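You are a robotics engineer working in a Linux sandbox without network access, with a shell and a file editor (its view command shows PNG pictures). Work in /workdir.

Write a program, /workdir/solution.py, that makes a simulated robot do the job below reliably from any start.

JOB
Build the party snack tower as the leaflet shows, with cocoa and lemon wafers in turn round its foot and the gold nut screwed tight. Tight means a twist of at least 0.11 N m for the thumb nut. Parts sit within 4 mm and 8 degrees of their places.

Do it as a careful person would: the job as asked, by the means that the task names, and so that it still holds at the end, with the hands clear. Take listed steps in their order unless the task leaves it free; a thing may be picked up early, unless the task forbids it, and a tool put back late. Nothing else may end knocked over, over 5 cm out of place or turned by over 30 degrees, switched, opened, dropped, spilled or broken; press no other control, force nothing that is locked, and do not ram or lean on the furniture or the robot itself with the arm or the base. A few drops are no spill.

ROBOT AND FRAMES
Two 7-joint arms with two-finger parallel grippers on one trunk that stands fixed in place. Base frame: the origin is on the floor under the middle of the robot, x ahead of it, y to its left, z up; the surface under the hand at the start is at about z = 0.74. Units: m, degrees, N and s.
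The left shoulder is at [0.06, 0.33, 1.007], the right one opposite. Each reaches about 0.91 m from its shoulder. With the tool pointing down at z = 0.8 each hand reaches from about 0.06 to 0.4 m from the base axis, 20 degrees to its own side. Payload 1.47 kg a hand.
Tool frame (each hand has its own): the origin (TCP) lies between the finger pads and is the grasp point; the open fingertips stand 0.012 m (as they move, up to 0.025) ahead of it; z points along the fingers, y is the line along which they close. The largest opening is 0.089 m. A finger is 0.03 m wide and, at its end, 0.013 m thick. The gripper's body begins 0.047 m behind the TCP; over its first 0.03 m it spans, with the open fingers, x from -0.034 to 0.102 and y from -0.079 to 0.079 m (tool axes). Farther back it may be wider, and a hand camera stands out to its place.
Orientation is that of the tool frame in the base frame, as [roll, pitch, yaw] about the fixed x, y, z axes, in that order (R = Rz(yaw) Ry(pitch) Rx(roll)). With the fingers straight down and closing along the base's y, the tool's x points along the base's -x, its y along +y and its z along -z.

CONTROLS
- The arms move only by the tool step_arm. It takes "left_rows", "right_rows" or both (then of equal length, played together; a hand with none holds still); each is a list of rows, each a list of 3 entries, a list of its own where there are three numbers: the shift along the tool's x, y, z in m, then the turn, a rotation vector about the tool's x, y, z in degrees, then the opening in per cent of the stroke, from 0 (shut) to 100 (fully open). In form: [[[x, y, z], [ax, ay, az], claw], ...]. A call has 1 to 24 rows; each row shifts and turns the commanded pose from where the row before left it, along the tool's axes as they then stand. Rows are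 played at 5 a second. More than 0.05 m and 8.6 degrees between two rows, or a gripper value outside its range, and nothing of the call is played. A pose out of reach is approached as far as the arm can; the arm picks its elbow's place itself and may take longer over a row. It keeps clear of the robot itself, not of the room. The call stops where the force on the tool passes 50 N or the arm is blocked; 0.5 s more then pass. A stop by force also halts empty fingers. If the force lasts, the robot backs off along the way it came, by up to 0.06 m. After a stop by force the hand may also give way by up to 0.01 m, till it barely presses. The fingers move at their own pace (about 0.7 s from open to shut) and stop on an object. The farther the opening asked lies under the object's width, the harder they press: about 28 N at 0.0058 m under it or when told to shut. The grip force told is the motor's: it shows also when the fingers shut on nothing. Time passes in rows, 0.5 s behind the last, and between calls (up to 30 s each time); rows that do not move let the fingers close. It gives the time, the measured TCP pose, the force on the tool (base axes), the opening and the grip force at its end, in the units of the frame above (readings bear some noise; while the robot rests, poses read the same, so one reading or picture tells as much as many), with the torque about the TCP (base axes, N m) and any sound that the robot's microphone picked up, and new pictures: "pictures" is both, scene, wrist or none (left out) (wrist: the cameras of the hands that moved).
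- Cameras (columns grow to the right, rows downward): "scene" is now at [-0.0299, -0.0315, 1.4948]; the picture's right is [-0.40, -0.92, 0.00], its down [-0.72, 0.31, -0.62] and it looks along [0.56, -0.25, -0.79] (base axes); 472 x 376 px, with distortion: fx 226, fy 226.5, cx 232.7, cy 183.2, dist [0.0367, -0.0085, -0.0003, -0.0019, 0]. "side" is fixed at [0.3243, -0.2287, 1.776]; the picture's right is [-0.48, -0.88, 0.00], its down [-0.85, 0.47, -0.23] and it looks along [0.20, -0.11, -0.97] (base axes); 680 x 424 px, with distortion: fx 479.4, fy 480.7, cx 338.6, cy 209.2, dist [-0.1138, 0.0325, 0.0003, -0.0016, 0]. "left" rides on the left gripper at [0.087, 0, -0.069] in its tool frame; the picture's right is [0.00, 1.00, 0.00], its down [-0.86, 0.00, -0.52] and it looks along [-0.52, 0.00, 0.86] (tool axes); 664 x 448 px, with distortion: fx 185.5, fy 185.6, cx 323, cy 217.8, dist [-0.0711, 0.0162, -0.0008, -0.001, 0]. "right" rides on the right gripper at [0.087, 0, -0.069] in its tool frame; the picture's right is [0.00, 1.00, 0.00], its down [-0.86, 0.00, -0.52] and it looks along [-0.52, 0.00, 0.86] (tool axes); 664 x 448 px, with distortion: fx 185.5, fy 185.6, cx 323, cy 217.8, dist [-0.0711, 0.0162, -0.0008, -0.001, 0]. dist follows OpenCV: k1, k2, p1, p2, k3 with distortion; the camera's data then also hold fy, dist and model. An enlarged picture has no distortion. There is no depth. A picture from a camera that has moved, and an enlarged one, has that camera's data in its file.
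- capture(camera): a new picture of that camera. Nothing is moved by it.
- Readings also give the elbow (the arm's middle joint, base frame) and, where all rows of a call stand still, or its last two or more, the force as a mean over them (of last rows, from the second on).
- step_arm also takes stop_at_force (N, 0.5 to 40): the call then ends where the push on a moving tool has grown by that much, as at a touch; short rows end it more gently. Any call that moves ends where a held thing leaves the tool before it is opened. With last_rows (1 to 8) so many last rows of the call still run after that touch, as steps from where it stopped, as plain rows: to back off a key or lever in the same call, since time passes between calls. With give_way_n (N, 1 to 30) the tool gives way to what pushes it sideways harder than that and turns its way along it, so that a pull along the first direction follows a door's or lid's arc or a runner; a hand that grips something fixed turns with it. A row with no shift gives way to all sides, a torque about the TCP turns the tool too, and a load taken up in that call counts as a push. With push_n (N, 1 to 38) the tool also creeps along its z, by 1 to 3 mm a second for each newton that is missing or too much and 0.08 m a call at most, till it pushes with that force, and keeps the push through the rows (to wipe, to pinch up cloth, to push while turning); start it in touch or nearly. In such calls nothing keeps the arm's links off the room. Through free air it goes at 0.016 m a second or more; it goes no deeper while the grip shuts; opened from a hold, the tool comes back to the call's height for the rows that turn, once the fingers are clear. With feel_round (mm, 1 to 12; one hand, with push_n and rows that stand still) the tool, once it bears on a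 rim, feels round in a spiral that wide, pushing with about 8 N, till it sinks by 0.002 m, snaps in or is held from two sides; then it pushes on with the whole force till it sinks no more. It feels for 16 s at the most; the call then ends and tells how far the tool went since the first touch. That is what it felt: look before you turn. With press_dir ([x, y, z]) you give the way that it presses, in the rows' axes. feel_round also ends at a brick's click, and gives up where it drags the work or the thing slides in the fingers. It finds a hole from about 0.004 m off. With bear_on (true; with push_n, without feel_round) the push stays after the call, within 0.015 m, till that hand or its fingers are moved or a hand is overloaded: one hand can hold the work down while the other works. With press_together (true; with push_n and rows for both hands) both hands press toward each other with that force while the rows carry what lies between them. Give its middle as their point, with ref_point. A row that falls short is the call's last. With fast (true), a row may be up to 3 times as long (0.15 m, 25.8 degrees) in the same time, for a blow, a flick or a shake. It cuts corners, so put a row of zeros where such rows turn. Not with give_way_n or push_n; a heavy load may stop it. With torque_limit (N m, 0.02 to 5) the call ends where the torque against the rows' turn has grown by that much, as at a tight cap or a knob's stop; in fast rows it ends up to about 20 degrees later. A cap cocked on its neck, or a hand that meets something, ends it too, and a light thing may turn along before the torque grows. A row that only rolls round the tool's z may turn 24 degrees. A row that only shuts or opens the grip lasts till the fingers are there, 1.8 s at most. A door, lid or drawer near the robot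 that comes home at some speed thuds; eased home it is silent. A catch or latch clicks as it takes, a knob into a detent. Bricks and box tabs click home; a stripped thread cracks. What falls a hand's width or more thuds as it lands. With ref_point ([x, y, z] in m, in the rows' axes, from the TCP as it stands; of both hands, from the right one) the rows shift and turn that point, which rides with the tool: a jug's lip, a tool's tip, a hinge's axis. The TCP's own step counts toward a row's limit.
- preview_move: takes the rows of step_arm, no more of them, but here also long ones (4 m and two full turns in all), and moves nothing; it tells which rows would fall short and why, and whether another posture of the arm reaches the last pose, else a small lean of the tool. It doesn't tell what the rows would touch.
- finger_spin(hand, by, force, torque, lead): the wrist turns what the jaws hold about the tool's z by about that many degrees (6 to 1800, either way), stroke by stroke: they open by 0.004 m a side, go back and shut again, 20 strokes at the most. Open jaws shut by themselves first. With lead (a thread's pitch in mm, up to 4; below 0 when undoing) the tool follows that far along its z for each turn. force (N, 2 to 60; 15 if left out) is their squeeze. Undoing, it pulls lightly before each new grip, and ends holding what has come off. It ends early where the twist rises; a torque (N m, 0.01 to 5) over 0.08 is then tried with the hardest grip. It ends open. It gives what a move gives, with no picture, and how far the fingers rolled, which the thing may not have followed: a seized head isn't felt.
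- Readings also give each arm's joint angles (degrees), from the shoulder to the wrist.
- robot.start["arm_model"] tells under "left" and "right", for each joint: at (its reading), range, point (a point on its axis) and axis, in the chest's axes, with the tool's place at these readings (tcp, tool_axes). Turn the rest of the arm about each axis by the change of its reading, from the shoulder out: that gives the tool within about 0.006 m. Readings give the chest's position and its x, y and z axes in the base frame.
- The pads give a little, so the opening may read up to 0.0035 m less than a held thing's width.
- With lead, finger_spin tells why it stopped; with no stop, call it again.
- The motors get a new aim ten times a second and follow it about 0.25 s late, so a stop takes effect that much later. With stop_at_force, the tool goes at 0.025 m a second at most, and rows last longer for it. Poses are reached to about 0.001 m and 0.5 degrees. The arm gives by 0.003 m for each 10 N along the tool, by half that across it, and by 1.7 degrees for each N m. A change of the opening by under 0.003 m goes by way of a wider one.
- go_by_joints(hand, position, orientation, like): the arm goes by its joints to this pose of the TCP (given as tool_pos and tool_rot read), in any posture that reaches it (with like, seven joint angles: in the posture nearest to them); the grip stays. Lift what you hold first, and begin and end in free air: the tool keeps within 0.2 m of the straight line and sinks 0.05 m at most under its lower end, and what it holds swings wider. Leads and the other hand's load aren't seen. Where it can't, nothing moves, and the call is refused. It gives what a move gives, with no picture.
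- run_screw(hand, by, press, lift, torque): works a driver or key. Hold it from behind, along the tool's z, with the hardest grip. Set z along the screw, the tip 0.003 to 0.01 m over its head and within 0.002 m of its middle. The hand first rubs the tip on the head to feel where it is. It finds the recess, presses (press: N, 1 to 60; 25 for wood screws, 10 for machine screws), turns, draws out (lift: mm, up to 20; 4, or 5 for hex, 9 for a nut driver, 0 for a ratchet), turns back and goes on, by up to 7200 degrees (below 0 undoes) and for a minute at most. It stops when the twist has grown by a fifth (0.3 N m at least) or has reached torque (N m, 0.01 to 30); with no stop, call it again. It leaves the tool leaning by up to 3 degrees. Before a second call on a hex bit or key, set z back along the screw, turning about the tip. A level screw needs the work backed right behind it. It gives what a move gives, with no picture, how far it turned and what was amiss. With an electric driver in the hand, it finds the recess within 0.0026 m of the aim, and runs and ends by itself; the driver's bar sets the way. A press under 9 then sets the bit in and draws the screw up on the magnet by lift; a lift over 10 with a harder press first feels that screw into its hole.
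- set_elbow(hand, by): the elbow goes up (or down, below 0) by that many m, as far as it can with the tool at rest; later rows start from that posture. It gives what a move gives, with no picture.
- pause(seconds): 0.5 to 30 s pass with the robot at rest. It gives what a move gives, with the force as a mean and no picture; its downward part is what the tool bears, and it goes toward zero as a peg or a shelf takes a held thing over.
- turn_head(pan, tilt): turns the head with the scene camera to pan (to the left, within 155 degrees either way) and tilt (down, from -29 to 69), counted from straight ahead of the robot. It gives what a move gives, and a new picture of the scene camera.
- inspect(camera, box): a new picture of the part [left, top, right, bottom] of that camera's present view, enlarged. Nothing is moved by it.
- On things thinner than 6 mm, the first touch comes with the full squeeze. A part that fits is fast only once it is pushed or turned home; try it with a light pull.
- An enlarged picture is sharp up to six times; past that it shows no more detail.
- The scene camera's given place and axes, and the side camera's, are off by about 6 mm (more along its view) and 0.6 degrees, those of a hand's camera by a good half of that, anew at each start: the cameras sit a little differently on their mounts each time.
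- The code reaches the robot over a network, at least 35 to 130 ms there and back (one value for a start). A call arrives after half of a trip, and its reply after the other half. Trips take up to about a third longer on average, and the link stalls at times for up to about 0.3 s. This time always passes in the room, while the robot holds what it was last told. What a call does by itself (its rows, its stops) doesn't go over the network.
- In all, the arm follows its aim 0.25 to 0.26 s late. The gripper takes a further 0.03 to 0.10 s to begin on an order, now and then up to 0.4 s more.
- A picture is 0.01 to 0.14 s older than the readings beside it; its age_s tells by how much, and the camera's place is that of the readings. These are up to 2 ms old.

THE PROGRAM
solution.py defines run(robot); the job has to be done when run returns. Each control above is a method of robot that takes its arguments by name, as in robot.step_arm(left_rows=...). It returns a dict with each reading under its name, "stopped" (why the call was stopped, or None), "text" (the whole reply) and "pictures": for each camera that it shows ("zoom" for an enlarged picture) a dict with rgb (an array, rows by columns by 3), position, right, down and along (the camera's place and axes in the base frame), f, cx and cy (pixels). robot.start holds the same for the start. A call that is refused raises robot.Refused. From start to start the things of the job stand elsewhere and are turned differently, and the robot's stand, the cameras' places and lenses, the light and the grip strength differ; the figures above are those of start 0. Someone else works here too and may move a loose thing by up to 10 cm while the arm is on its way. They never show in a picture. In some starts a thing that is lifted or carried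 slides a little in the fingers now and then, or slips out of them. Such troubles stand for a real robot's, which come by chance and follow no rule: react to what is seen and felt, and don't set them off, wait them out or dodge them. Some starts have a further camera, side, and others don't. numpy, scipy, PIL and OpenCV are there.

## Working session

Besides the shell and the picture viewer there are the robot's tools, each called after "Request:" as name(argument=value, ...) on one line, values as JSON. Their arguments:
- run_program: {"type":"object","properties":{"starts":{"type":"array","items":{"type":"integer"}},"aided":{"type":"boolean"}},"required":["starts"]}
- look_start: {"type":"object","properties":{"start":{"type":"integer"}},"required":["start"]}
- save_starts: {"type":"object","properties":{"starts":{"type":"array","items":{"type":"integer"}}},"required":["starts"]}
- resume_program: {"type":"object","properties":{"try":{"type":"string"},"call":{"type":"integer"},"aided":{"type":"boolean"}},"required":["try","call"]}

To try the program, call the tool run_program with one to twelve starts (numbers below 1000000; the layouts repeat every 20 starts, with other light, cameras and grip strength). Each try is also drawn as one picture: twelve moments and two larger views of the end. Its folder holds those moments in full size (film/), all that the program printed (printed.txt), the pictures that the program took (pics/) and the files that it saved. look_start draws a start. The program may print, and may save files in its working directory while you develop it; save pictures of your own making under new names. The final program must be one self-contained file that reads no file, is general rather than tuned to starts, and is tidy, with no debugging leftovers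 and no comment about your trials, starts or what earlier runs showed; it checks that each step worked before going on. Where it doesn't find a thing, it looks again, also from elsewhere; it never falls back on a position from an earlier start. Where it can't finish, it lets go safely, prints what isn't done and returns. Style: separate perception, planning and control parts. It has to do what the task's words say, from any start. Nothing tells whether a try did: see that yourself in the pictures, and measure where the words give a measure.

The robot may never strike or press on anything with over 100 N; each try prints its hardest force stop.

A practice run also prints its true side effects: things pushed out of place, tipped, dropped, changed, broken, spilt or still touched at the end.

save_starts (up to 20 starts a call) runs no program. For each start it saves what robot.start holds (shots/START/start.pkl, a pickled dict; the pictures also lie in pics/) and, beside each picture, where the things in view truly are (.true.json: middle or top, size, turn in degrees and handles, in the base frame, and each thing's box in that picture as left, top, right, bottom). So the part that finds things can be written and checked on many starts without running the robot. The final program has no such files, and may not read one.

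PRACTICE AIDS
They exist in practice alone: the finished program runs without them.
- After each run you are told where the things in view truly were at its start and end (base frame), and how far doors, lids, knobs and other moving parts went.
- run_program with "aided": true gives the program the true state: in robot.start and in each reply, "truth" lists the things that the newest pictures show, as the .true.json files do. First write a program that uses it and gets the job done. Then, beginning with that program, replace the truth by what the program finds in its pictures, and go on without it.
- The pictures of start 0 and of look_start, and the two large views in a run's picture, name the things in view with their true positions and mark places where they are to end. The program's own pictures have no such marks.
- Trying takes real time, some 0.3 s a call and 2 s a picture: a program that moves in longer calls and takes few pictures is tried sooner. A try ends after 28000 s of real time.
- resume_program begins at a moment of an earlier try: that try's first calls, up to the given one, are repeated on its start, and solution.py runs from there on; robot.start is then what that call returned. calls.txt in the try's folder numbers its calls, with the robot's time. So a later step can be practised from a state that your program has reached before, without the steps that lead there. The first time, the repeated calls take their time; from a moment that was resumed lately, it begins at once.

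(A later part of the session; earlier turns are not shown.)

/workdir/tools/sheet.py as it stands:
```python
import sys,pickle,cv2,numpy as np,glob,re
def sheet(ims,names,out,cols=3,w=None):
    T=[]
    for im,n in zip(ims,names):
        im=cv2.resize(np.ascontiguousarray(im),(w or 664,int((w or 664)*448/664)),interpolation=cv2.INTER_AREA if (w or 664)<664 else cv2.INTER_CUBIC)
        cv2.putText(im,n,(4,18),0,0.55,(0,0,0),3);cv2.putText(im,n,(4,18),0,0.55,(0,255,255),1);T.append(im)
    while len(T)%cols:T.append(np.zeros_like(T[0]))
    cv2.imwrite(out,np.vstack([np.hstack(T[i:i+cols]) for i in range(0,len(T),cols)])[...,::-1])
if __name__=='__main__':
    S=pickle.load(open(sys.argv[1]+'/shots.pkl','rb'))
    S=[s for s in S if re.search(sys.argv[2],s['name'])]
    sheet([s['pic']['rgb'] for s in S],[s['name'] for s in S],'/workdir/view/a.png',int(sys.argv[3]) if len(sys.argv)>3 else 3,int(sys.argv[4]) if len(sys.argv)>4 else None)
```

Request:
run_program(starts=[0,6,13,1,2,3,4,5,7,8,9,10])

```text
start 0: the program ran to its end; ended at 91 s after 83 calls; force stops 0; side effects: none; picture: runs/006_start0/film.png
truly, at the start (base frame, m): tower base middle [0.504, -0.238, 0.757], turned -87.0 degrees; six-sided post middle [0.69, -0.485, 0.831], turned -90.0 degrees; cocoa wafer middle [0.5, -0.391, 0.786], turned 31.0 degrees; lemon wafer middle [0.447, -0.552, 0.786], turned -171.0 degrees; cocoa wafer middle [0.477, -0.48, 0.786], turned -154.0 degrees; lemon wafer middle [0.403, -0.64, 0.786], turned -67.0 degrees; cocoa wafer middle [0.605, -0.468, 0.786], turned -10.0 degrees; lemon wafer middle [0.732, -0.522, 0.786], turned -75.0 degrees; upper tier middle [0.674, -0.372, 0.753], turned -90.0 degrees; mint roll middle [0.389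, -0.589, 0.775], turned 173.0 degrees; mint roll middle [0.728, -0.183, 0.775], turned -74.0 degrees; mint roll middle [0.678, -0.256, 0.775], turned 145.0 degrees; mint roll middle [0.485, -0.623, 0.775], turned -52.0 degrees; mint roll middle [0.694, -0.619, 0.775], turned -68.0 degrees; mint roll middle [0.51, -0.528, 0.775], turned -37.0 degrees; large gold collar middle [0.479, -0.045, 0.757], turned -82.0 degrees
truly, at the end (base frame, m): tower base middle [0.504, -0.238, 0.757], turned -87.0 degrees; six-sided post middle [0.69, -0.485, 0.831], turned -90.0 degrees; cocoa wafer middle [0.5, -0.391, 0.786], turned 31.0 degrees; lemon wafer middle [0.447, -0.552, 0.786], turned -171.0 degrees; cocoa wafer middle [0.477, -0.48, 0.786], turned -154.0 degrees; lemon wafer middle [0.403, -0.64, 0.786], turned -67.0 degrees; cocoa wafer middle [0.605, -0.468, 0.786], turned -10.0 degrees; lemon wafer middle [0.732, -0.522, 0.786], turned -75.0 degrees; upper tier middle [0.674, -0.372, 0.753], turned -90.0 degrees; mint roll middle [0.389, -0.589, 0.775], turned 173.0 degrees; mint roll middle [0.728, -0.183, 0.775], turned -74.0 degrees; mint roll middle [0.678, -0.256, 0.775], turned 145.0 degrees; mint roll middle [0.485, -0.623, 0.775], turned -52.0 degrees; mint roll middle [0.694, -0.619, 0.775], turned -68.0 degrees; mint roll middle [0.51, -0.528, 0.775], turned -37.0 degrees; large gold collar middle [0.479, -0.045, 0.757], turned -82.0 degrees
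[0, 0, 0] [-0.1 -0.5  0.1] [-0.1 -0.5  0. ] [-179.9, -0.3, -90.0]
[0, 0, 0] [-0.1 -0.5  0. ] [-0.1 -0.5  0. ] [-179.9, -0.3, -90.0]
[0, 0, 0] [-0.1 -0.5  0. ] [-0.1 -0.5  0. ] [-179.9, -0.3, -90.0]
[0.0003, 0, 0] [-0.4 -0.5  0. ] [-0.4 -0.5  0.1] [-179.9, -0.3, -90.0]
[0.0003, 0, 0] [-0.7 -0.5  0. ] [-0.7 -0.5  0.1] [-179.9, -0.3, -90.0]
[0.0003, 0, 0] [-1.  -0.5  0.1] [-1.  -0.5  0.1] [-179.9, -0.3, -90.0]
[0.0003, 0, 0] [-0.4 -0.1 -0.1] [-0.5 -0.1 -0.1] [-179.9, -0.3, -90.0]
[0.0003, 0, 0] [-0.8 -0.1 -0.1] [-0.8 -0.1 -0.2] [-179.9, -0.3, -90.0]
[-0.0003, 0, 0] [-1.5 -0.5  0.9] [-1.4 -0.5  0.8] [-179.9, -0.3, -90.0]
[-0.0003, 0, 0] [-1.1 -0.7 -0.4] [-1.1 -0.6 -0.3] [-179.9, -0.3, -90.0]
[-0.0003, 0, 0] [-0.8 -0.6 -0.4] [-0.8 -0.6 -0.4] [-179.9, -0.3, -90.0]
[-0.0003, 0, 0] [-0.5 -0.6  1. ] [-0.5 -0.6  0.9] [-179.9, -0.3, -90.0]
[-0.0003, 0, 0] [-0.2 -0.5 -0.2] [-0.2 -0.5 -0.1] [-179.9, -0.3, -90.0]
[0, 0, 0.02] [-0.4 -0.1 -0.7] [-0.6  0.1 -0.4] [-179.9, -0.3, -90.0]
[0, 0, 0.02] [0.  0.1 0.6] [-0.1  0.4  0.5] [-179.9, -0.3, -90.0]
[0, 0, 0.02] [-0.2 -1.3  0.5] [-0.1 -1.2  0.6] [-179.9, -0.3, -90.0]
[0, 0.0003, 0] [-0.1 -1.5  0.6] [-0.1 -1.5  0.6] [-179.9, -0.3, -90.0]
[0, 0.0003, 0] [-0.5 -0.9  0.6] [-0.5 -0.9  0.7] [-179.9, -0.3, -90.0]
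[0, 0.0003, 0] [-0.5 -1.2  0.7] [-0.5 -1.2  0.7] [-179.9, -0.3, -90.0]
[0, 0.0003, 0] [-0.8 -0.8  0.3] [-0.7 -0.8  0.3] [-179.9, -0.3, -90.0]
[0, 0, 0] [-0.7 -0.8  0.3] [-0.7 -0.8  0.3] [-179.9, -0.3, -90.0]
[0, 0, 0] [-0.7 -0.8  0.3] [-0.7 -0.8  0.3] [-179.9, -0.3, -90.0]
[0, 0, 0.002] [-0.1  0.6  0.3] [-0.2  0.5  0.3] [-179.9, -0.3, -90.0]
[0, 0, 0.002] [-0.7 -0.7  0.4] [-0.6 -0.7  0.2] [-179.9, -0.3, -90.0]
[0, 0, 0.002] [-0.8 -0.7  0.4] [-0.8 -0.7  0.4] [-179.9, -0.3, -90.0]
[0, 0, 0.002] [ 0.2  0.7 -0.1] [ 0.   0.7 -0.1] [-179.9, -0.3, -90.0]
[0, 0, -0.068] [-0.   0.6 -3.7] [-0.2  0.4 -4. ] [179.9, 0.0, -90.0]

start 6: the program ran to its end; ended at 34 s after 28 calls; force stops 0; side effects: none; picture: runs/006_start6/film.png
truly, at the start (base frame, m): tower base middle [0.521, -0.245, 0.757], turned -86.0 degrees; six-sided post middle [0.74, -0.485, 0.831], turned -90.0 degrees; cocoa wafer middle [0.712, -0.622, 0.786], turned 175.0 degrees; lemon wafer middle [0.764, -0.251, 0.786], turned 176.0 degrees; cocoa wafer middle [0.457, -0.372, 0.786], turned -85.0 degrees; lemon wafer middle [0.525, -0.558, 0.786], turned 128.0 degrees; cocoa wafer middle [0.58, -0.455, 0.786], turned 143.0 degrees; lemon wafer middle [0.617, -0.543, 0.786], turned -50.0 degrees; upper tier middle [0.706, -0.389, 0.753], turned -91.0 degrees; mint roll middle [0.797, -0.565, 0.775], turned -74.0 degrees; mint roll middle [0.705, -0.558, 0.775], turned 171.0 degrees; mint roll middle [0.506, -0.382, 0.775], turned 34.0 degrees; mint roll middle [0.453, -0.468, 0.775], turned 139.0 degrees; mint roll middle [0.559, -0.629, 0.775], turned -161.0 degrees; mint roll middle [0.866, -0.596, 0.775], turned -94.0 degrees; large gold collar middle [0.54, -0.043, 0.757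], turned -82.0 degrees
truly, at the end (base frame, m): tower base middle [0.521, -0.245, 0.757], turned -86.0 degrees; six-sided post middle [0.74, -0.485, 0.831], turned -90.0 degrees; cocoa wafer middle [0.712, -0.622, 0.786], turned 175.0 degrees; lemon wafer middle [0.764, -0.251, 0.786], turned 176.0 degrees; cocoa wafer middle [0.457, -0.372, 0.786], turned -85.0 degrees; lemon wafer middle [0.525, -0.558, 0.786], turned 128.0 degrees; cocoa wafer middle [0.58, -0.455, 0.786], turned 143.0 degrees; lemon wafer middle [0.617, -0.543, 0.786], turned -50.0 degrees; upper tier middle [0.706, -0.389, 0.753], turned -91.0 degrees; mint roll middle [0.797, -0.565, 0.775], turned -74.0 degrees; mint roll middle [0.705, -0.558, 0.775], turned 171.0 degrees; mint roll middle [0.506, -0.382, 0.775], turned 34.0 degrees; mint roll middle [0.453, -0.468, 0.775], turned 139.0 degrees; mint roll middle [0.559, -0.629, 0.775], turned -161.0 degrees; mint roll middle [0.866, -0.596, 0.775], turned -94.0 degrees; large gold collar middle [0.54, -0.043, 0.757], turned -82.0 degrees

start 13: the program ran to its end; ended at 35 s after 28 calls; force stops 0; side effects: none; picture: runs/006_start13/film.png
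truly, at the start (base frame, m): tower base middle [0.329, -0.146, 0.757], turned -87.0 degrees; six-sided post middle [0.54, -0.385, 0.831], turned -90.0 degrees; cocoa wafer middle [0.456, -0.47, 0.786], turned 157.0 degrees; lemon wafer middle [0.634, -0.465, 0.786], turned -67.0 degrees; cocoa wafer middle [0.251, -0.29, 0.786], turned 5.0 degrees; lemon wafer middle [0.388, -0.277, 0.786], turned -82.0 degrees; cocoa wafer middle [0.308, -0.295, 0.786], turned 79.0 degrees; lemon wafer middle [0.3, -0.403, 0.786], turned -96.0 degrees; upper tier middle [0.5, -0.258, 0.753], turned -88.0 degrees; mint roll middle [0.442, -0.383, 0.775], turned -175.0 degrees; mint roll middle [0.585, -0.393, 0.775], turned -37.0 degrees; mint roll middle [0.391, -0.405, 0.775], turned 119.0 degrees; mint roll middle [0.479, -0.563, 0.775], turned 10.0 degrees; mint roll middle [0.344, -0.384, 0.775], turned 94.0 degrees; mint roll middle [0.245, -0.414, 0.775], turned 112.0 degrees; large gold collar middle [0.304, 0.074, 0.757], turned -4.0 degrees
truly, at the end (base frame, m): tower base middle [0.329, -0.146, 0.757], turned -87.0 degrees; six-sided post middle [0.54, -0.385, 0.831], turned -90.0 degrees; cocoa wafer middle [0.456, -0.47, 0.786], turned 157.0 degrees; lemon wafer middle [0.634, -0.465, 0.786], turned -67.0 degrees; cocoa wafer middle [0.251, -0.29, 0.786], turned 5.0 degrees; lemon wafer middle [0.388, -0.277, 0.786], turned -82.0 degrees; cocoa wafer middle [0.308, -0.295, 0.786], turned 79.0 degrees; lemon wafer middle [0.3, -0.403, 0.786], turned -96.0 degrees; upper tier middle [0.5, -0.258, 0.753], turned -88.0 degrees; mint roll middle [0.442, -0.383, 0.775], turned -175.0 degrees; mint roll middle [0.585, -0.393, 0.775], turned -37.0 degrees; mint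 roll middle [0.391, -0.405, 0.775], turned 119.0 degrees; mint roll middle [0.479, -0.563, 0.775], turned 10.0 degrees; mint roll middle [0.344, -0.384, 0.775], turned 94.0 degrees; mint roll middle [0.245, -0.414, 0.775], turned 112.0 degrees; large gold collar middle [0.304, 0.074, 0.757], turned -4.0 degrees

start 1: the program ran to its end; ended at 34 s after 28 calls; force stops 0; side effects: none; picture: runs/006_start1/film.png
truly, at the start (base frame, m): tower base middle [0.374, -0.204, 0.757], turned -89.0 degrees; six-sided post middle [0.59, -0.435, 0.831], turned -90.0 degrees; cocoa wafer middle [0.377, -0.472, 0.786], turned -156.0 degrees; lemon wafer middle [0.454, -0.519, 0.786], turned -26.0 degrees; cocoa wafer middle [0.334, -0.348, 0.786], turned 123.0 degrees; lemon wafer middle [0.452, -0.347, 0.786], turned 113.0 degrees; cocoa wafer middle [0.34, -0.577, 0.786], turned -33.0 degrees; lemon wafer middle [0.502, -0.425, 0.786], turned 124.0 degrees; upper tier middle [0.583, -0.243, 0.753], turned -90.0 degrees; mint roll middle [0.354, -0.402, 0.775], turned 174.0 degrees; mint roll middle [0.3, -0.418, 0.775], turned -144.0 degrees; mint roll middle [0.541, -0.489, 0.775], turned 68.0 degrees; mint roll middle [0.401, -0.406, 0.775], turned -67.0 degrees; mint roll middle [0.567, -0.636, 0.775], turned 9.0 degrees; mint roll middle [0.497, -0.369, 0.775], turned 66.0 degrees; large gold collar middle [0.359, 0.01, 0.757], turned 64.0 degrees
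truly, at the end (base frame, m): tower base middle [0.374, -0.204, 0.757], turned -89.0 degrees; six-sided post middle [0.59, -0.435, 0.831], turned -90.0 degrees; cocoa wafer middle [0.377, -0.472, 0.786], turned -156.0 degrees; lemon wafer middle [0.454, -0.519, 0.786], turned -26.0 degrees; cocoa wafer middle [0.334, -0.348, 0.786], turned 123.0 degrees; lemon wafer middle [0.452, -0.347, 0.786], turned 113.0 degrees; cocoa wafer middle [0.34, -0.577, 0.786], turned -33.0 degrees; lemon wafer middle [0.502, -0.425, 0.786], turned 124.0 degrees; upper tier middle [0.583, -0.243, 0.753], turned -90.0 degrees; mint roll middle [0.354, -0.402, 0.775], turned 174.0 degrees; mint roll middle [0.3, -0.418, 0.775], turned -144.0 degrees; mint roll middle [0.541, -0.489, 0.775], turned 68.0 degrees; mint roll middle [0.401, -0.406, 0.775], turned -67.0 degrees; mint roll middle [0.567, -0.636, 0.775], turned 9.0 degrees; mint roll middle [0.497, -0.369, 0.775], turned 66.0 degrees; large gold collar middle [0.359, 0.01, 0.757], turned 64.0 degrees

start 2: the program ran to its end; ended at 35 s after 28 calls; force stops 0; side effects: none; picture: runs/006_start2/film.png
truly, at the start (base frame, m): tower base middle [0.445, -0.145, 0.757], turned -90.0 degrees; six-sided post middle [0.64, -0.385, 0.831], turned -90.0 degrees; cocoa wafer middle [0.322, -0.062, 0.786], turned -83.0 degrees; lemon wafer middle [0.589, -0.093, 0.786], turned 141.0 degrees; cocoa wafer middle [0.532, -0.547, 0.786], turned -62.0 degrees; lemon wafer middle [0.376, -0.547, 0.786], turned 78.0 degrees; cocoa wafer middle [0.537, -0.484, 0.786], turned -92.0 degrees; lemon wafer middle [0.462, -0.529, 0.786], turned 119.0 degrees; upper tier middle [0.538, -0.315, 0.753], turned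 -87.0 degrees; mint roll middle [0.383, -0.264, 0.775], turned -4.0 degrees; mint roll middle [0.669, -0.178, 0.775], turned -52.0 degrees; mint roll middle [0.421, -0.325, 0.775], turned 163.0 degrees; mint roll middle [0.402, -0.432, 0.775], turned -34.0 degrees; mint roll middle [0.601, -0.444, 0.775], turned -20.0 degrees; mint roll middle [0.406, -0.384, 0.775], turned 39.0 degrees; large gold collar middle [0.411, 0.071, 0.757], turned -90.0 degrees
truly, at the end (base frame, m): tower base middle [0.445, -0.145, 0.757], turned -90.0 degrees; six-sided post middle [0.64, -0.385, 0.831], turned -90.0 degrees; cocoa wafer middle [0.322, -0.062, 0.786], turned -83.0 degrees; lemon wafer middle [0.589, -0.093, 0.786], turned 141.0 degrees; cocoa wafer middle [0.532, -0.547, 0.786], turned -62.0 degrees; lemon wafer middle [0.376, -0.547, 0.786], turned 78.0 degrees; cocoa wafer middle [0.537, -0.484, 0.786], turned -92.0 degrees; lemon wafer middle [0.462, -0.529, 0.786], turned 119.0 degrees; upper tier middle [0.538, -0.315, 0.753], turned -87.0 degrees; mint roll middle [0.383, -0.264, 0.775], turned -4.0 degrees; mint roll middle [0.669, -0.178, 0.775], turned -52.0 degrees; mint roll middle [0.421, -0.325, 0.775], turned 163.0 degrees; mint roll middle [0.402, -0.432, 0.775], turned -34.0 degrees; mint roll middle [0.601, -0.444, 0.775], turned -20.0 degrees; mint roll middle [0.406, -0.384, 0.775], turned 39.0 degrees; large gold collar middle [0.411, 0.071, 0.757], turned -90.0 degrees

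start 3: the program ran to its end; ended at 35 s after 28 calls; force stops 0; side effects: none; picture: runs/006_start3/film.png
truly, at the start (base frame, m): tower base middle [0.367, -0.209, 0.757], turned 4.0 degrees; six-sided post middle [0.59, -0.385, 0.831], turned -90.0 degrees; cocoa wafer middle [0.367, -0.558, 0.786], turned 149.0 degrees; lemon wafer middle [0.545, -0.117, 0.786], turned 40.0 degrees; cocoa wafer middle [0.482, -0.409, 0.786], turned 55.0 degrees; lemon wafer middle [0.717, -0.451, 0.786], turned 1.0 degrees; cocoa wafer middle [0.295, -0.529, 0.786], turned -69.0 degrees; lemon wafer middle [0.415, -0.4, 0.786], turned -65.0 degrees; upper tier middle [0.585, -0.255, 0.753], turned -90.0 degrees; mint roll middle [0.545, -0.052, 0.775], turned 129.0 degrees; mint roll middle [0.663, -0.434, 0.775], turned 42.0 degrees; mint roll middle [0.432, -0.334, 0.775], turned -168.0 degrees; mint roll middle [0.445, -0.489, 0.775], turned -55.0 degrees; mint roll middle [0.299, -0.394, 0.775], turned -123.0 degrees; mint roll middle [0.343, -0.346, 0.775], turned 45.0 degrees; large gold collar middle [0.366, 0.05, 0.757], turned -84.0 degrees
truly, at the end (base frame, m): tower base middle [0.367, -0.209, 0.757], turned 4.0 degrees; six-sided post middle [0.59, -0.385, 0.831], turned -90.0 degrees; cocoa wafer middle [0.367, -0.558, 0.786], turned 149.0 degrees; lemon wafer middle [0.545, -0.117, 0.786], turned 40.0 degrees; cocoa wafer middle [0.482, -0.409, 0.786], turned 55.0 degrees; lemon wafer middle [0.717, -0.451, 0.786], turned 1.0 degrees; cocoa wafer middle [0.295, -0.529, 0.786], turned -69.0 degrees; lemon wafer middle [0.415, -0.4, 0.786], turned -65.0 degrees; upper tier middle [0.585, -0.255, 0.753], turned -90.0 degrees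; mint roll middle [0.545, -0.052, 0.775], turned 129.0 degrees; mint roll middle [0.663, -0.434, 0.775], turned 42.0 degrees; mint roll middle [0.432, -0.334, 0.775], turned -168.0 degrees; mint roll middle [0.445, -0.489, 0.775], turned -55.0 degrees; mint roll middle [0.299, -0.394, 0.775], turned -123.0 degrees; mint roll middle [0.343, -0.346, 0.775], turned 45.0 degrees; large gold collar middle [0.366, 0.05, 0.757], turned -84.0 degrees

start 4: the program ran to its end; ended at 85 s after 83 calls; force stops 0; side effects: none; picture: runs/006_start4/film.png
truly, at the start (base frame, m): tower base middle [0.395, -0.195, 0.757], turned -90.0 degrees; six-sided post middle [0.59, -0.435, 0.831], turned -90.0 degrees; cocoa wafer middle [0.543, -0.463, 0.786], turned 48.0 degrees; lemon wafer middle [0.373, -0.528, 0.786], turned 152.0 degrees; cocoa wafer middle [0.402, -0.614, 0.786], turned 37.0 degrees; lemon wafer middle [0.362, -0.428, 0.786], turned -100.0 degrees; cocoa wafer middle [0.682, -0.521, 0.786], turned 21.0 degrees; lemon wafer middle [0.424, -0.392, 0.786], turned 161.0 degrees; upper tier middle [0.57, -0.295, 0.753], turned -87.0 degrees; mint roll middle [0.441, -0.546, 0.775], turned 86.0 degrees; mint roll middle [0.287, -0.189, 0.775], turned 92.0 degrees; mint roll middle [0.376, -0.341, 0.775], turned 147.0 degrees; mint roll middle [0.522, -0.586, 0.775], turned 76.0 degrees; mint roll middle [0.411, -0.455, 0.775], turned -82.0 degrees; mint roll middle [0.467, -0.337, 0.775], turned 113.0 degrees; large gold collar middle [0.386, 0.024, 0.757], turned -92.0 degrees
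truly, at the end (base frame, m): tower base middle [0.395, -0.195, 0.757], turned -90.0 degrees; six-sided post middle [0.59, -0.435, 0.831], turned -90.0 degrees; cocoa wafer middle [0.543, -0.463, 0.786], turned 48.0 degrees; lemon wafer middle [0.373, -0.528, 0.786], turned 152.0 degrees; cocoa wafer middle [0.402, -0.614, 0.786], turned 37.0 degrees; lemon wafer middle [0.362, -0.428, 0.786], turned -100.0 degrees; cocoa wafer middle [0.682, -0.521, 0.786], turned 21.0 degrees; lemon wafer middle [0.424, -0.392, 0.786], turned 161.0 degrees; upper tier middle [0.57, -0.295, 0.753], turned -87.0 degrees; mint roll middle [0.441, -0.546, 0.775], turned 86.0 degrees; mint roll middle [0.287, -0.189, 0.775], turned 92.0 degrees; mint roll middle [0.376, -0.341, 0.775], turned 147.0 degrees; mint roll middle [0.522, -0.586, 0.775], turned 76.0 degrees; mint roll middle [0.411, -0.455, 0.775], turned -82.0 degrees; mint roll middle [0.467, -0.337, 0.775], turned 113.0 degrees; large gold collar middle [0.386, 0.024, 0.757], turned -92.0 degrees
[0, 0, 0] [ 0.1  0.3 -0.2] [ 0.1  0.3 -0.2] [180.0, 0.1, -90.0]
[0, 0, 0] [ 0.1  0.3 -0.2] [ 0.1  0.3 -0.2] [180.0, 0.1, -90.0]
[0, 0, 0] [ 0.1  0.3 -0.2] [ 0.1  0.2 -0.2] [180.0, 0.1, -90.0]
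[0.0003, 0, 0] [ 0.4 -0.7 -0.3] [ 0.3 -0.6 -0.3] [180.0, 0.1, -90.0]
[0.0003, 0, 0] [-0.  -0.7 -0.3] [-0.  -0.7 -0.3] [180.0, 0.1, -90.0]
[0.0003, 0, 0] [-0.3 -0.7 -0.3] [-0.3 -0.6 -0.3] [180.0, 0.1, -90.0]
[0.0003, 0, 0] [ 0.2 -0.2 -0. ] [ 0.1 -0.2 -0. ] [180.0, 0.1, -90.0]
[0.0003, 0, 0] [-0.2 -0.2 -0. ] [-0.2 -0.2 -0. ] [180.0, 0.1, -90.0]
[-0.0003, 0, 0] [ 0.1 -0.2 -0. ] [ 0.1 -0.2 -0. ] [180.0, 0.1, -90.0]
[-0.0003, 0, 0] [ 0.4 -0.2 -0. ] [ 0.4 -0.2 -0. ] [180.0, 0.1, -90.0]
[-0.0003, 0, 0] [-0.6  0.3 -0.1] [-0.5  0.2 -0.1] [180.0, 0.1, -90.0]
[-0.0003, 0, 0] [-0.2  0.2 -0.1] [-0.2  0.2 -0.1] [180.0, 0.1, -90.0]
[-0.0003, 0, 0] [ 0.1  0.2 -0.1] [ 0.1  0.2 -0.1] [180.0, 0.1, -90.0]
[0, 0, 0.02] [-0.9 -0.2 -0.1] [-0.9 -0.1 -0.2] [180.0, 0.1, -90.0]
[0, 0, 0.02] [-0.8 -1.  -0.3] [-0.9 -0.9 -0.4] [180.0, 0.1, -90.0]
[0, 0, 0.02] [-0.2 -0.5 -0.7] [-0.2 -0.2 -0.5] [180.0, 0.1, -90.0]
[0, 0.0003, 0] [-0.2 -0.5 -0.5] [-0.2 -0.5 -0.5] [180.0, 0.1, -90.0]
[0, 0.0003, 0] [-0.2 -0.8 -0.5] [-0.2 -0.8 -0.5] [180.0, 0.1, -90.0]
[0, 0.0003, 0] [-0.2 -1.1 -0.5] [-0.2 -1.1 -0.5] [180.0, 0.1, -90.0]
[0, 0.0003, 0] [-1.  -0.4 -0.7] [-1.  -0.5 -0.6] [180.0, 0.1, -90.0]
[0, 0, 0] [-1.  -0.4 -0.6] [-1.  -0.4 -0.6] [180.0, 0.1, -90.0]
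[0, 0, 0] [-1.  -0.4 -0.6] [-1.  -0.4 -0.6] [180.0, 0.1, -90.0]
[0, 0, 0.002] [-0.1 -0.3 -0.5] [-0.2 -0.3 -0.7] [180.0, 0.1, -90.0]
[0, 0, 0.002] [-0.1 -0.2 -0.3] [-0.1 -0.3 -0.5] [180.0, 0.1, -90.0]
[0, 0, 0.002] [ 0.1 -0.1  0.1] [ 0.1 -0.1 -0. ] [180.0, 0.1, -90.0]
[0, 0, 0.002] [-1.  -0.8  0.2] [-1.  -0.7 -0. ] [180.0, 0.1, -90.0]
[0, 0, -0.068] [ 0.3 -0.2 -1.3] [ 0.  -0.1 -1.1] [180.0, 0.1, -90.0]

start 5: the program ran to its end; ended at 33 s after 28 calls; force stops 0; side effects: none; picture: runs/006_start5/film.png
truly, at the start (base frame, m): tower base middle [0.395, -0.145, 0.757], turned -90.0 degrees; six-sided post middle [0.59, -0.385, 0.831], turned -90.0 degrees; cocoa wafer middle [0.524, -0.383, 0.786], turned -80.0 degrees; lemon wafer middle [0.4, -0.387, 0.786], turned -165.0 degrees; cocoa wafer middle [0.402, -0.533, 0.786], turned -173.0 degrees; lemon wafer middle [0.438, -0.583, 0.786], turned -165.0 degrees; cocoa wafer middle [0.35, -0.49, 0.786], turned 75.0 degrees; lemon wafer middle [0.461, -0.409, 0.786], turned -172.0 degrees; upper tier middle [0.567, -0.246, 0.753], turned -96.0 degrees; mint roll middle [0.513, -0.498, 0.775], turned -108.0 degrees; mint roll middle [0.369, -0.267, 0.775], turned -65.0 degrees; mint roll middle [0.615, -0.139, 0.775], turned -19.0 degrees; mint roll middle [0.396, -0.337, 0.775], turned 150.0 degrees; mint roll middle [0.331, -0.398, 0.775], turned 34.0 degrees; mint roll middle [0.457, -0.341, 0.775], turned 58.0 degrees; large gold collar middle [0.372, 0.056, 0.757], turned 179.0 degrees
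truly, at the end (base frame, m): tower base middle [0.395, -0.145, 0.757], turned -90.0 degrees; six-sided post middle [0.59, -0.385, 0.831], turned -90.0 degrees; cocoa wafer middle [0.524, -0.383, 0.786], turned -80.0 degrees; lemon wafer middle [0.4, -0.387, 0.786], turned -165.0 degrees; cocoa wafer middle [0.402, -0.533, 0.786], turned -173.0 degrees; lemon wafer middle [0.438, -0.583, 0.786], turned -165.0 degrees; cocoa wafer middle [0.35, -0.49, 0.786], turned 75.0 degrees; lemon wafer middle [0.461, -0.409, 0.786], turned -172.0 degrees; upper tier middle [0.567, -0.246, 0.753], turned -96.0 degrees; mint roll middle [0.513, -0.498, 0.775], turned -108.0 degrees; mint roll middle [0.369, -0.267, 0.775], turned -65.0 degrees; mint roll middle [0.615, -0.139, 0.775], turned -19.0 degrees; mint roll middle [0.396, -0.337, 0.775], turned 150.0 degrees; mint roll middle [0.331, -0.398, 0.775], turned 34.0 degrees; mint roll middle [0.457, -0.341, 0.775], turned 58.0 degrees; large gold collar middle [0.372, 0.056, 0.757], turned 179.0 degrees

start 7: the program ran to its end; ended at 33 s after 28 calls; force stops 0; side effects: none; picture: runs/006_start7/film.png
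truly, at the start (base frame, m): tower base middle [0.395, -0.195, 0.757], turned -90.0 degrees; six-sided post middle [0.59, -0.435, 0.831], turned -90.0 degrees; cocoa wafer middle [0.449, -0.495, 0.786], turned 24.0 degrees; lemon wafer middle [0.484, -0.407, 0.786], turned 117.0 degrees; cocoa wafer middle [0.643, -0.524, 0.786], turned -104.0 degrees; lemon wafer middle [0.474, -0.323, 0.786], turned -8.0 degrees; cocoa wafer middle [0.338, -0.332, 0.786], turned 79.0 degrees; lemon wafer middle [0.374, -0.409, 0.786], turned -49.0 degrees; upper tier middle [0.584, -0.313, 0.753], turned -87.0 degrees; mint roll middle [0.611, -0.152, 0.775], turned 45.0 degrees; mint roll middle [0.534, -0.45, 0.775], turned 163.0 degrees; mint roll middle [0.274, -0.081, 0.775], turned -23.0 degrees; mint roll middle [0.493, -0.603, 0.775], turned 26.0 degrees; mint roll middle [0.504, -0.514, 0.775], turned 156.0 degrees; mint roll middle [0.439, -0.434, 0.775], turned 5.0 degrees; large gold collar middle [0.409, -0.004, 0.757], turned -90.0 degrees
truly, at the end (base frame, m): tower base middle [0.395, -0.195, 0.757], turned -90.0 degrees; six-sided post middle [0.59, -0.435, 0.831], turned -90.0 degrees; cocoa wafer middle [0.449, -0.495, 0.786], turned 24.0 degrees; lemon wafer middle [0.484, -0.407, 0.786], turned 117.0 degrees; cocoa wafer middle [0.643, -0.524, 0.786], turned -104.0 degrees; lemon wafer middle [0.474, -0.323, 0.786], turned -8.0 degrees; cocoa wafer middle [0.338, -0.332, 0.786], turned 79.0 degrees; lemon wafer middle [0.374, -0.409, 0.786], turned -49.0 degrees; upper tier middle [0.584, -0.313, 0.753], turned -87.0 degrees; mint roll middle [0.611, -0.152, 0.775], turned 45.0 degrees; mint roll middle [0.534, -0.45, 0.775], turned 163.0 degrees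; mint roll middle [0.274, -0.081, 0.775], turned -23.0 degrees; mint roll middle [0.493, -0.603, 0.775], turned 26.0 degrees; mint roll middle [0.504, -0.514, 0.775], turned 156.0 degrees; mint roll middle [0.439, -0.434, 0.775], turned 5.0 degrees; large gold collar middle [0.409, -0.004, 0.757], turned -90.0 degrees

start 8: the program ran to its end; ended at 33 s after 28 calls; force stops 0; side effects: none; picture: runs/006_start8/film.png
truly, at the start (base frame, m): tower base middle [0.358, -0.186, 0.757], turned -174.0 degrees; six-sided post middle [0.59, -0.435, 0.831], turned -90.0 degrees; cocoa wafer middle [0.334, -0.329, 0.786], turned 88.0 degrees; lemon wafer middle [0.404, -0.379, 0.786], turned 116.0 degrees; cocoa wafer middle [0.367, -0.455, 0.786], turned -136.0 degrees; lemon wafer middle [0.451, -0.613, 0.786], turned -118.0 degrees; cocoa wafer middle [0.46, -0.332, 0.786], turned 149.0 degrees; lemon wafer middle [0.539, -0.498, 0.786], turned 28.0 degrees; upper tier middle [0.586, -0.315, 0.753], turned -92.0 degrees; mint roll middle [0.641, -0.191, 0.775], turned -8.0 degrees; mint roll middle [0.441, -0.549, 0.775], turned 51.0 degrees; mint roll middle [0.311, -0.424, 0.775], turned 39.0 degrees; mint roll middle [0.484, -0.236, 0.775], turned -100.0 degrees; mint roll middle [0.449, -0.45, 0.775], turned -127.0 degrees; mint roll middle [0.56, -0.22, 0.775], turned -57.0 degrees; large gold collar middle [0.354, 0.007, 0.757], turned -88.0 degrees
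truly, at the end (base frame, m): tower base middle [0.358, -0.186, 0.757], turned -174.0 degrees; six-sided post middle [0.59, -0.435, 0.831], turned -90.0 degrees; cocoa wafer middle [0.334, -0.329, 0.786], turned 88.0 degrees; lemon wafer middle [0.404, -0.379, 0.786], turned 116.0 degrees; cocoa wafer middle [0.367, -0.455, 0.786], turned -136.0 degrees; lemon wafer middle [0.451, -0.613, 0.786], turned -118.0 degrees; cocoa wafer middle [0.46, -0.332, 0.786], turned 149.0 degrees; lemon wafer middle [0.539, -0.498, 0.786], turned 28.0 degrees; upper tier middle [0.586, -0.315, 0.753], turned -92.0 degrees; mint roll middle [0.641, -0.191, 0.775], turned -8.0 degrees; mint roll middle [0.441, -0.549, 0.775], turned 51.0 degrees; mint roll middle [0.311, -0.424, 0.775], turned 39.0 degrees; mint roll middle [0.484, -0.236, 0.775], turned -100.0 degrees; mint roll middle [0.449, -0.45, 0.775], turned -127.0 degrees; mint roll middle [0.56, -0.22, 0.775], turned -57.0 degrees; large gold collar middle [0.354, 0.007, 0.757], turned -88.0 degrees

start 9: the program ran to its end; ended at 34 s after 28 calls; force stops 0; side effects: none; picture: runs/006_start9/film.png
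truly, at the start (base frame, m): tower base middle [0.357, -0.133, 0.757], turned -94.0 degrees; six-sided post middle [0.54, -0.385, 0.831], turned -90.0 degrees; cocoa wafer middle [0.428, -0.342, 0.786], turned -176.0 degrees; lemon wafer middle [0.263, -0.537, 0.786], turned 106.0 degrees; cocoa wafer middle [0.432, -0.483, 0.786], turned -134.0 degrees; lemon wafer middle [0.282, -0.438, 0.786], turned -6.0 degrees; cocoa wafer middle [0.347, -0.279, 0.786], turned 122.0 degrees; lemon wafer middle [0.264, -0.366, 0.786], turned -51.0 degrees; upper tier middle [0.528, -0.22, 0.753], turned -89.0 degrees; mint roll middle [0.287, -0.292, 0.775], turned -157.0 degrees; mint roll middle [0.425, -0.287, 0.775], turned 68.0 degrees; mint roll middle [0.51, -0.528, 0.775], turned -133.0 degrees; mint roll middle [0.603, -0.435, 0.775], turned 37.0 degrees; mint roll middle [0.328, -0.395, 0.775], turned -163.0 degrees; mint roll middle [0.463, -0.393, 0.775], turned 23.0 degrees; large gold collar middle [0.344, 0.075, 0.757], turned -100.0 degrees
truly, at the end (base frame, m): tower base middle [0.357, -0.133, 0.757], turned -94.0 degrees; six-sided post middle [0.54, -0.385, 0.831], turned -90.0 degrees; cocoa wafer middle [0.428, -0.342, 0.786], turned -176.0 degrees; lemon wafer middle [0.263, -0.537, 0.786], turned 106.0 degrees; cocoa wafer middle [0.432, -0.483, 0.786], turned -134.0 degrees; lemon wafer middle [0.282, -0.438, 0.786], turned -6.0 degrees; cocoa wafer middle [0.347, -0.279, 0.786], turned 122.0 degrees; lemon wafer middle [0.264, -0.366, 0.786], turned -51.0 degrees; upper tier middle [0.528, -0.22, 0.753], turned -89.0 degrees; mint roll middle [0.287, -0.292, 0.775], turned -157.0 degrees; mint roll middle [0.425, -0.287, 0.775], turned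 68.0 degrees; mint roll middle [0.51, -0.528, 0.775], turned -133.0 degrees; mint roll middle [0.603, -0.435, 0.775], turned 37.0 degrees; mint roll middle [0.328, -0.395, 0.775], turned -163.0 degrees; mint roll middle [0.463, -0.393, 0.775], turned 23.0 degrees; large gold collar middle [0.344, 0.075, 0.757], turned -100.0 degrees

start 10: the program ran to its end; ended at 33 s after 28 calls; force stops 0; side effects: none; picture: runs/006_start10/film.png
truly, at the start (base frame, m): tower base middle [0.465, -0.149, 0.757], turned -95.0 degrees; six-sided post middle [0.64, -0.385, 0.831], turned -90.0 degrees; cocoa wafer middle [0.41, -0.513, 0.786], turned -51.0 degrees; lemon wafer middle [0.465, -0.563, 0.786], turned -1.0 degrees; cocoa wafer middle [0.479, -0.304, 0.786], turned -117.0 degrees; lemon wafer middle [0.479, -0.372, 0.786], turned -2.0 degrees; cocoa wafer middle [0.367, -0.407, 0.786], turned 2.0 degrees; lemon wafer middle [0.576, -0.48, 0.786], turned -33.0 degrees; upper tier middle [0.635, -0.255, 0.753], turned -90.0 degrees; mint roll middle [0.379, -0.349, 0.775], turned 31.0 degrees; mint roll middle [0.429, -0.444, 0.775], turned -178.0 degrees; mint roll middle [0.428, -0.277, 0.775], turned 125.0 degrees; mint roll middle [0.659, -0.148, 0.775], turned 131.0 degrees; mint roll middle [0.606, -0.154, 0.775], turned -27.0 degrees; mint roll middle [0.674, -0.551, 0.775], turned -75.0 degrees; large gold collar middle [0.416, 0.043, 0.757], turned 180.0 degrees
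truly, at the end (base frame, m): tower base middle [0.465, -0.149, 0.757], turned -95.0 degrees; six-sided post middle [0.64, -0.385, 0.831], turned -90.0 degrees; cocoa wafer middle [0.41, -0.513, 0.786], turned -51.0 degrees; lemon wafer middle [0.465, -0.563, 0.786], turned -1.0 degrees; cocoa wafer middle [0.479, -0.304, 0.786], turned -117.0 degrees; lemon wafer middle [0.479, -0.372, 0.786], turned -2.0 degrees; cocoa wafer middle [0.367, -0.407, 0.786], turned 2.0 degrees; lemon wafer middle [0.576, -0.48, 0.786], turned -33.0 degrees; upper tier middle [0.635, -0.255, 0.753], turned -90.0 degrees; mint roll middle [0.379, -0.349, 0.775], turned 31.0 degrees; mint roll middle [0.429, -0.444, 0.775], turned -178.0 degrees; mint roll middle [0.428, -0.277, 0.775], turned 125.0 degrees; mint roll middle [0.659, -0.148, 0.775], turned 131.0 degrees; mint roll middle [0.606, -0.154, 0.775], turned -27.0 degrees; mint roll middle [0.674, -0.551, 0.775], turned -75.0 degrees; large gold collar middle [0.416, 0.043, 0.757], turned 180.0 degrees
```

```bash
cd /workdir; ls runs; cat runs/*6_start0/printed.txt; python3 tools/sheet.py $(ls -d runs/*start13 | tail -1) 's_'
```

```text
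002_start0
003_start0
004_start0
005_start0
006_start0
006_start1
006_start10
006_start13
006_start2
006_start3
006_start4
006_start5
006_start6
006_start7
006_start8
006_start9
[0, 0, 0] [-0.1 -0.5  0.1] [-0.1 -0.5  0. ] [-179.9, -0.3, -90.0]
[0, 0, 0] [-0.1 -0.5  0. ] [-0.1 -0.5  0. ] [-179.9, -0.3, -90.0]
[0, 0, 0] [-0.1 -0.5  0. ] [-0.1 -0.5  0. ] [-179.9, -0.3, -90.0]
[0.0003, 0, 0] [-0.4 -0.5  0. ] [-0.4 -0.5  0.1] [-179.9, -0.3, -90.0]
[0.0003, 0, 0] [-0.7 -0.5  0. ] [-0.7 -0.5  0.1] [-179.9, -0.3, -90.0]
[0.0003, 0, 0] [-1.  -0.5  0.1] [-1.  -0.5  0.1] [-179.9, -0.3, -90.0]
[0.0003, 0, 0] [-0.4 -0.1 -0.1] [-0.5 -0.1 -0.1] [-179.9, -0.3, -90.0]
[0.0003, 0, 0] [-0.8 -0.1 -0.1] [-0.8 -0.1 -0.2] [-179.9, -0.3, -90.0]
[-0.0003, 0, 0] [-1.5 -0.5  0.9] [-1.4 -0.5  0.8] [-179.9, -0.3, -90.0]
[-0.0003, 0, 0] [-1.1 -0.7 -0.4] [-1.1 -0.6 -0.3] [-179.9, -0.3, -90.0]
[-0.0003, 0, 0] [-0.8 -0.6 -0.4] [-0.8 -0.6 -0.4] [-179.9, -0.3, -90.0]
[-0.0003, 0, 0] [-0.5 -0.6  1. ] [-0.5 -0.6  0.9] [-179.9, -0.3, -90.0]
[-0.0003, 0, 0] [-0.2 -0.5 -0.2] [-0.2 -0.5 -0.1] [-179.9, -0.3, -90.0]
[0, 0, 0.02] [-0.4 -0.1 -0.7] [-0.6  0.1 -0.4] [-179.9, -0.3, -90.0]
[0, 0, 0.02] [0.  0.1 0.6] [-0.1  0.4  0.5] [-179.9, -0.3, -90.0]
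[0, 0, 0.02] [-0.2 -1.3  0.5] [-0.1 -1.2  0.6] [-179.9, -0.3, -90.0]
[0, 0.0003, 0] [-0.1 -1.5  0.6] [-0.1 -1.5  0.6] [-179.9, -0.3, -90.0]
[0, 0.0003, 0] [-0.5 -0.9  0.6] [-0.5 -0.9  0.7] [-179.9, -0.3, -90.0]
[0, 0.0003, 0] [-0.5 -1.2  0.7] [-0.5 -1.2  0.7] [-179.9, -0.3, -90.0]
[0, 0.0003, 0] [-0.8 -0.8  0.3] [-0.7 -0.8  0.3] [-179.9, -0.3, -90.0]
[0, 0, 0] [-0.7 -0.8  0.3] [-0.7 -0.8  0.3] [-179.9, -0.3, -90.0]
[0, 0, 0] [-0.7 -0.8  0.3] [-0.7 -0.8  0.3] [-179.9, -0.3, -90.0]
[0, 0, 0.002] [-0.1  0.6  0.3] [-0.2  0.5  0.3] [-179.9, -0.3, -90.0]
[0, 0, 0.002] [-0.7 -0.7  0.4] [-0.6 -0.7  0.2] [-179.9, -0.3, -90.0]
[0, 0, 0.002] [-0.8 -0.7  0.4] [-0.8 -0.7  0.4] [-179.9, -0.3, -90.0]
[0, 0, 0.002] [ 0.2  0.7 -0.1] [ 0.   0.7 -0.1] [-179.9, -0.3, -90.0]
[0, 0, -0.068] [-0.   0.6 -3.7] [-0.2  0.4 -4. ] [179.9, 0.0, -90.0]
```

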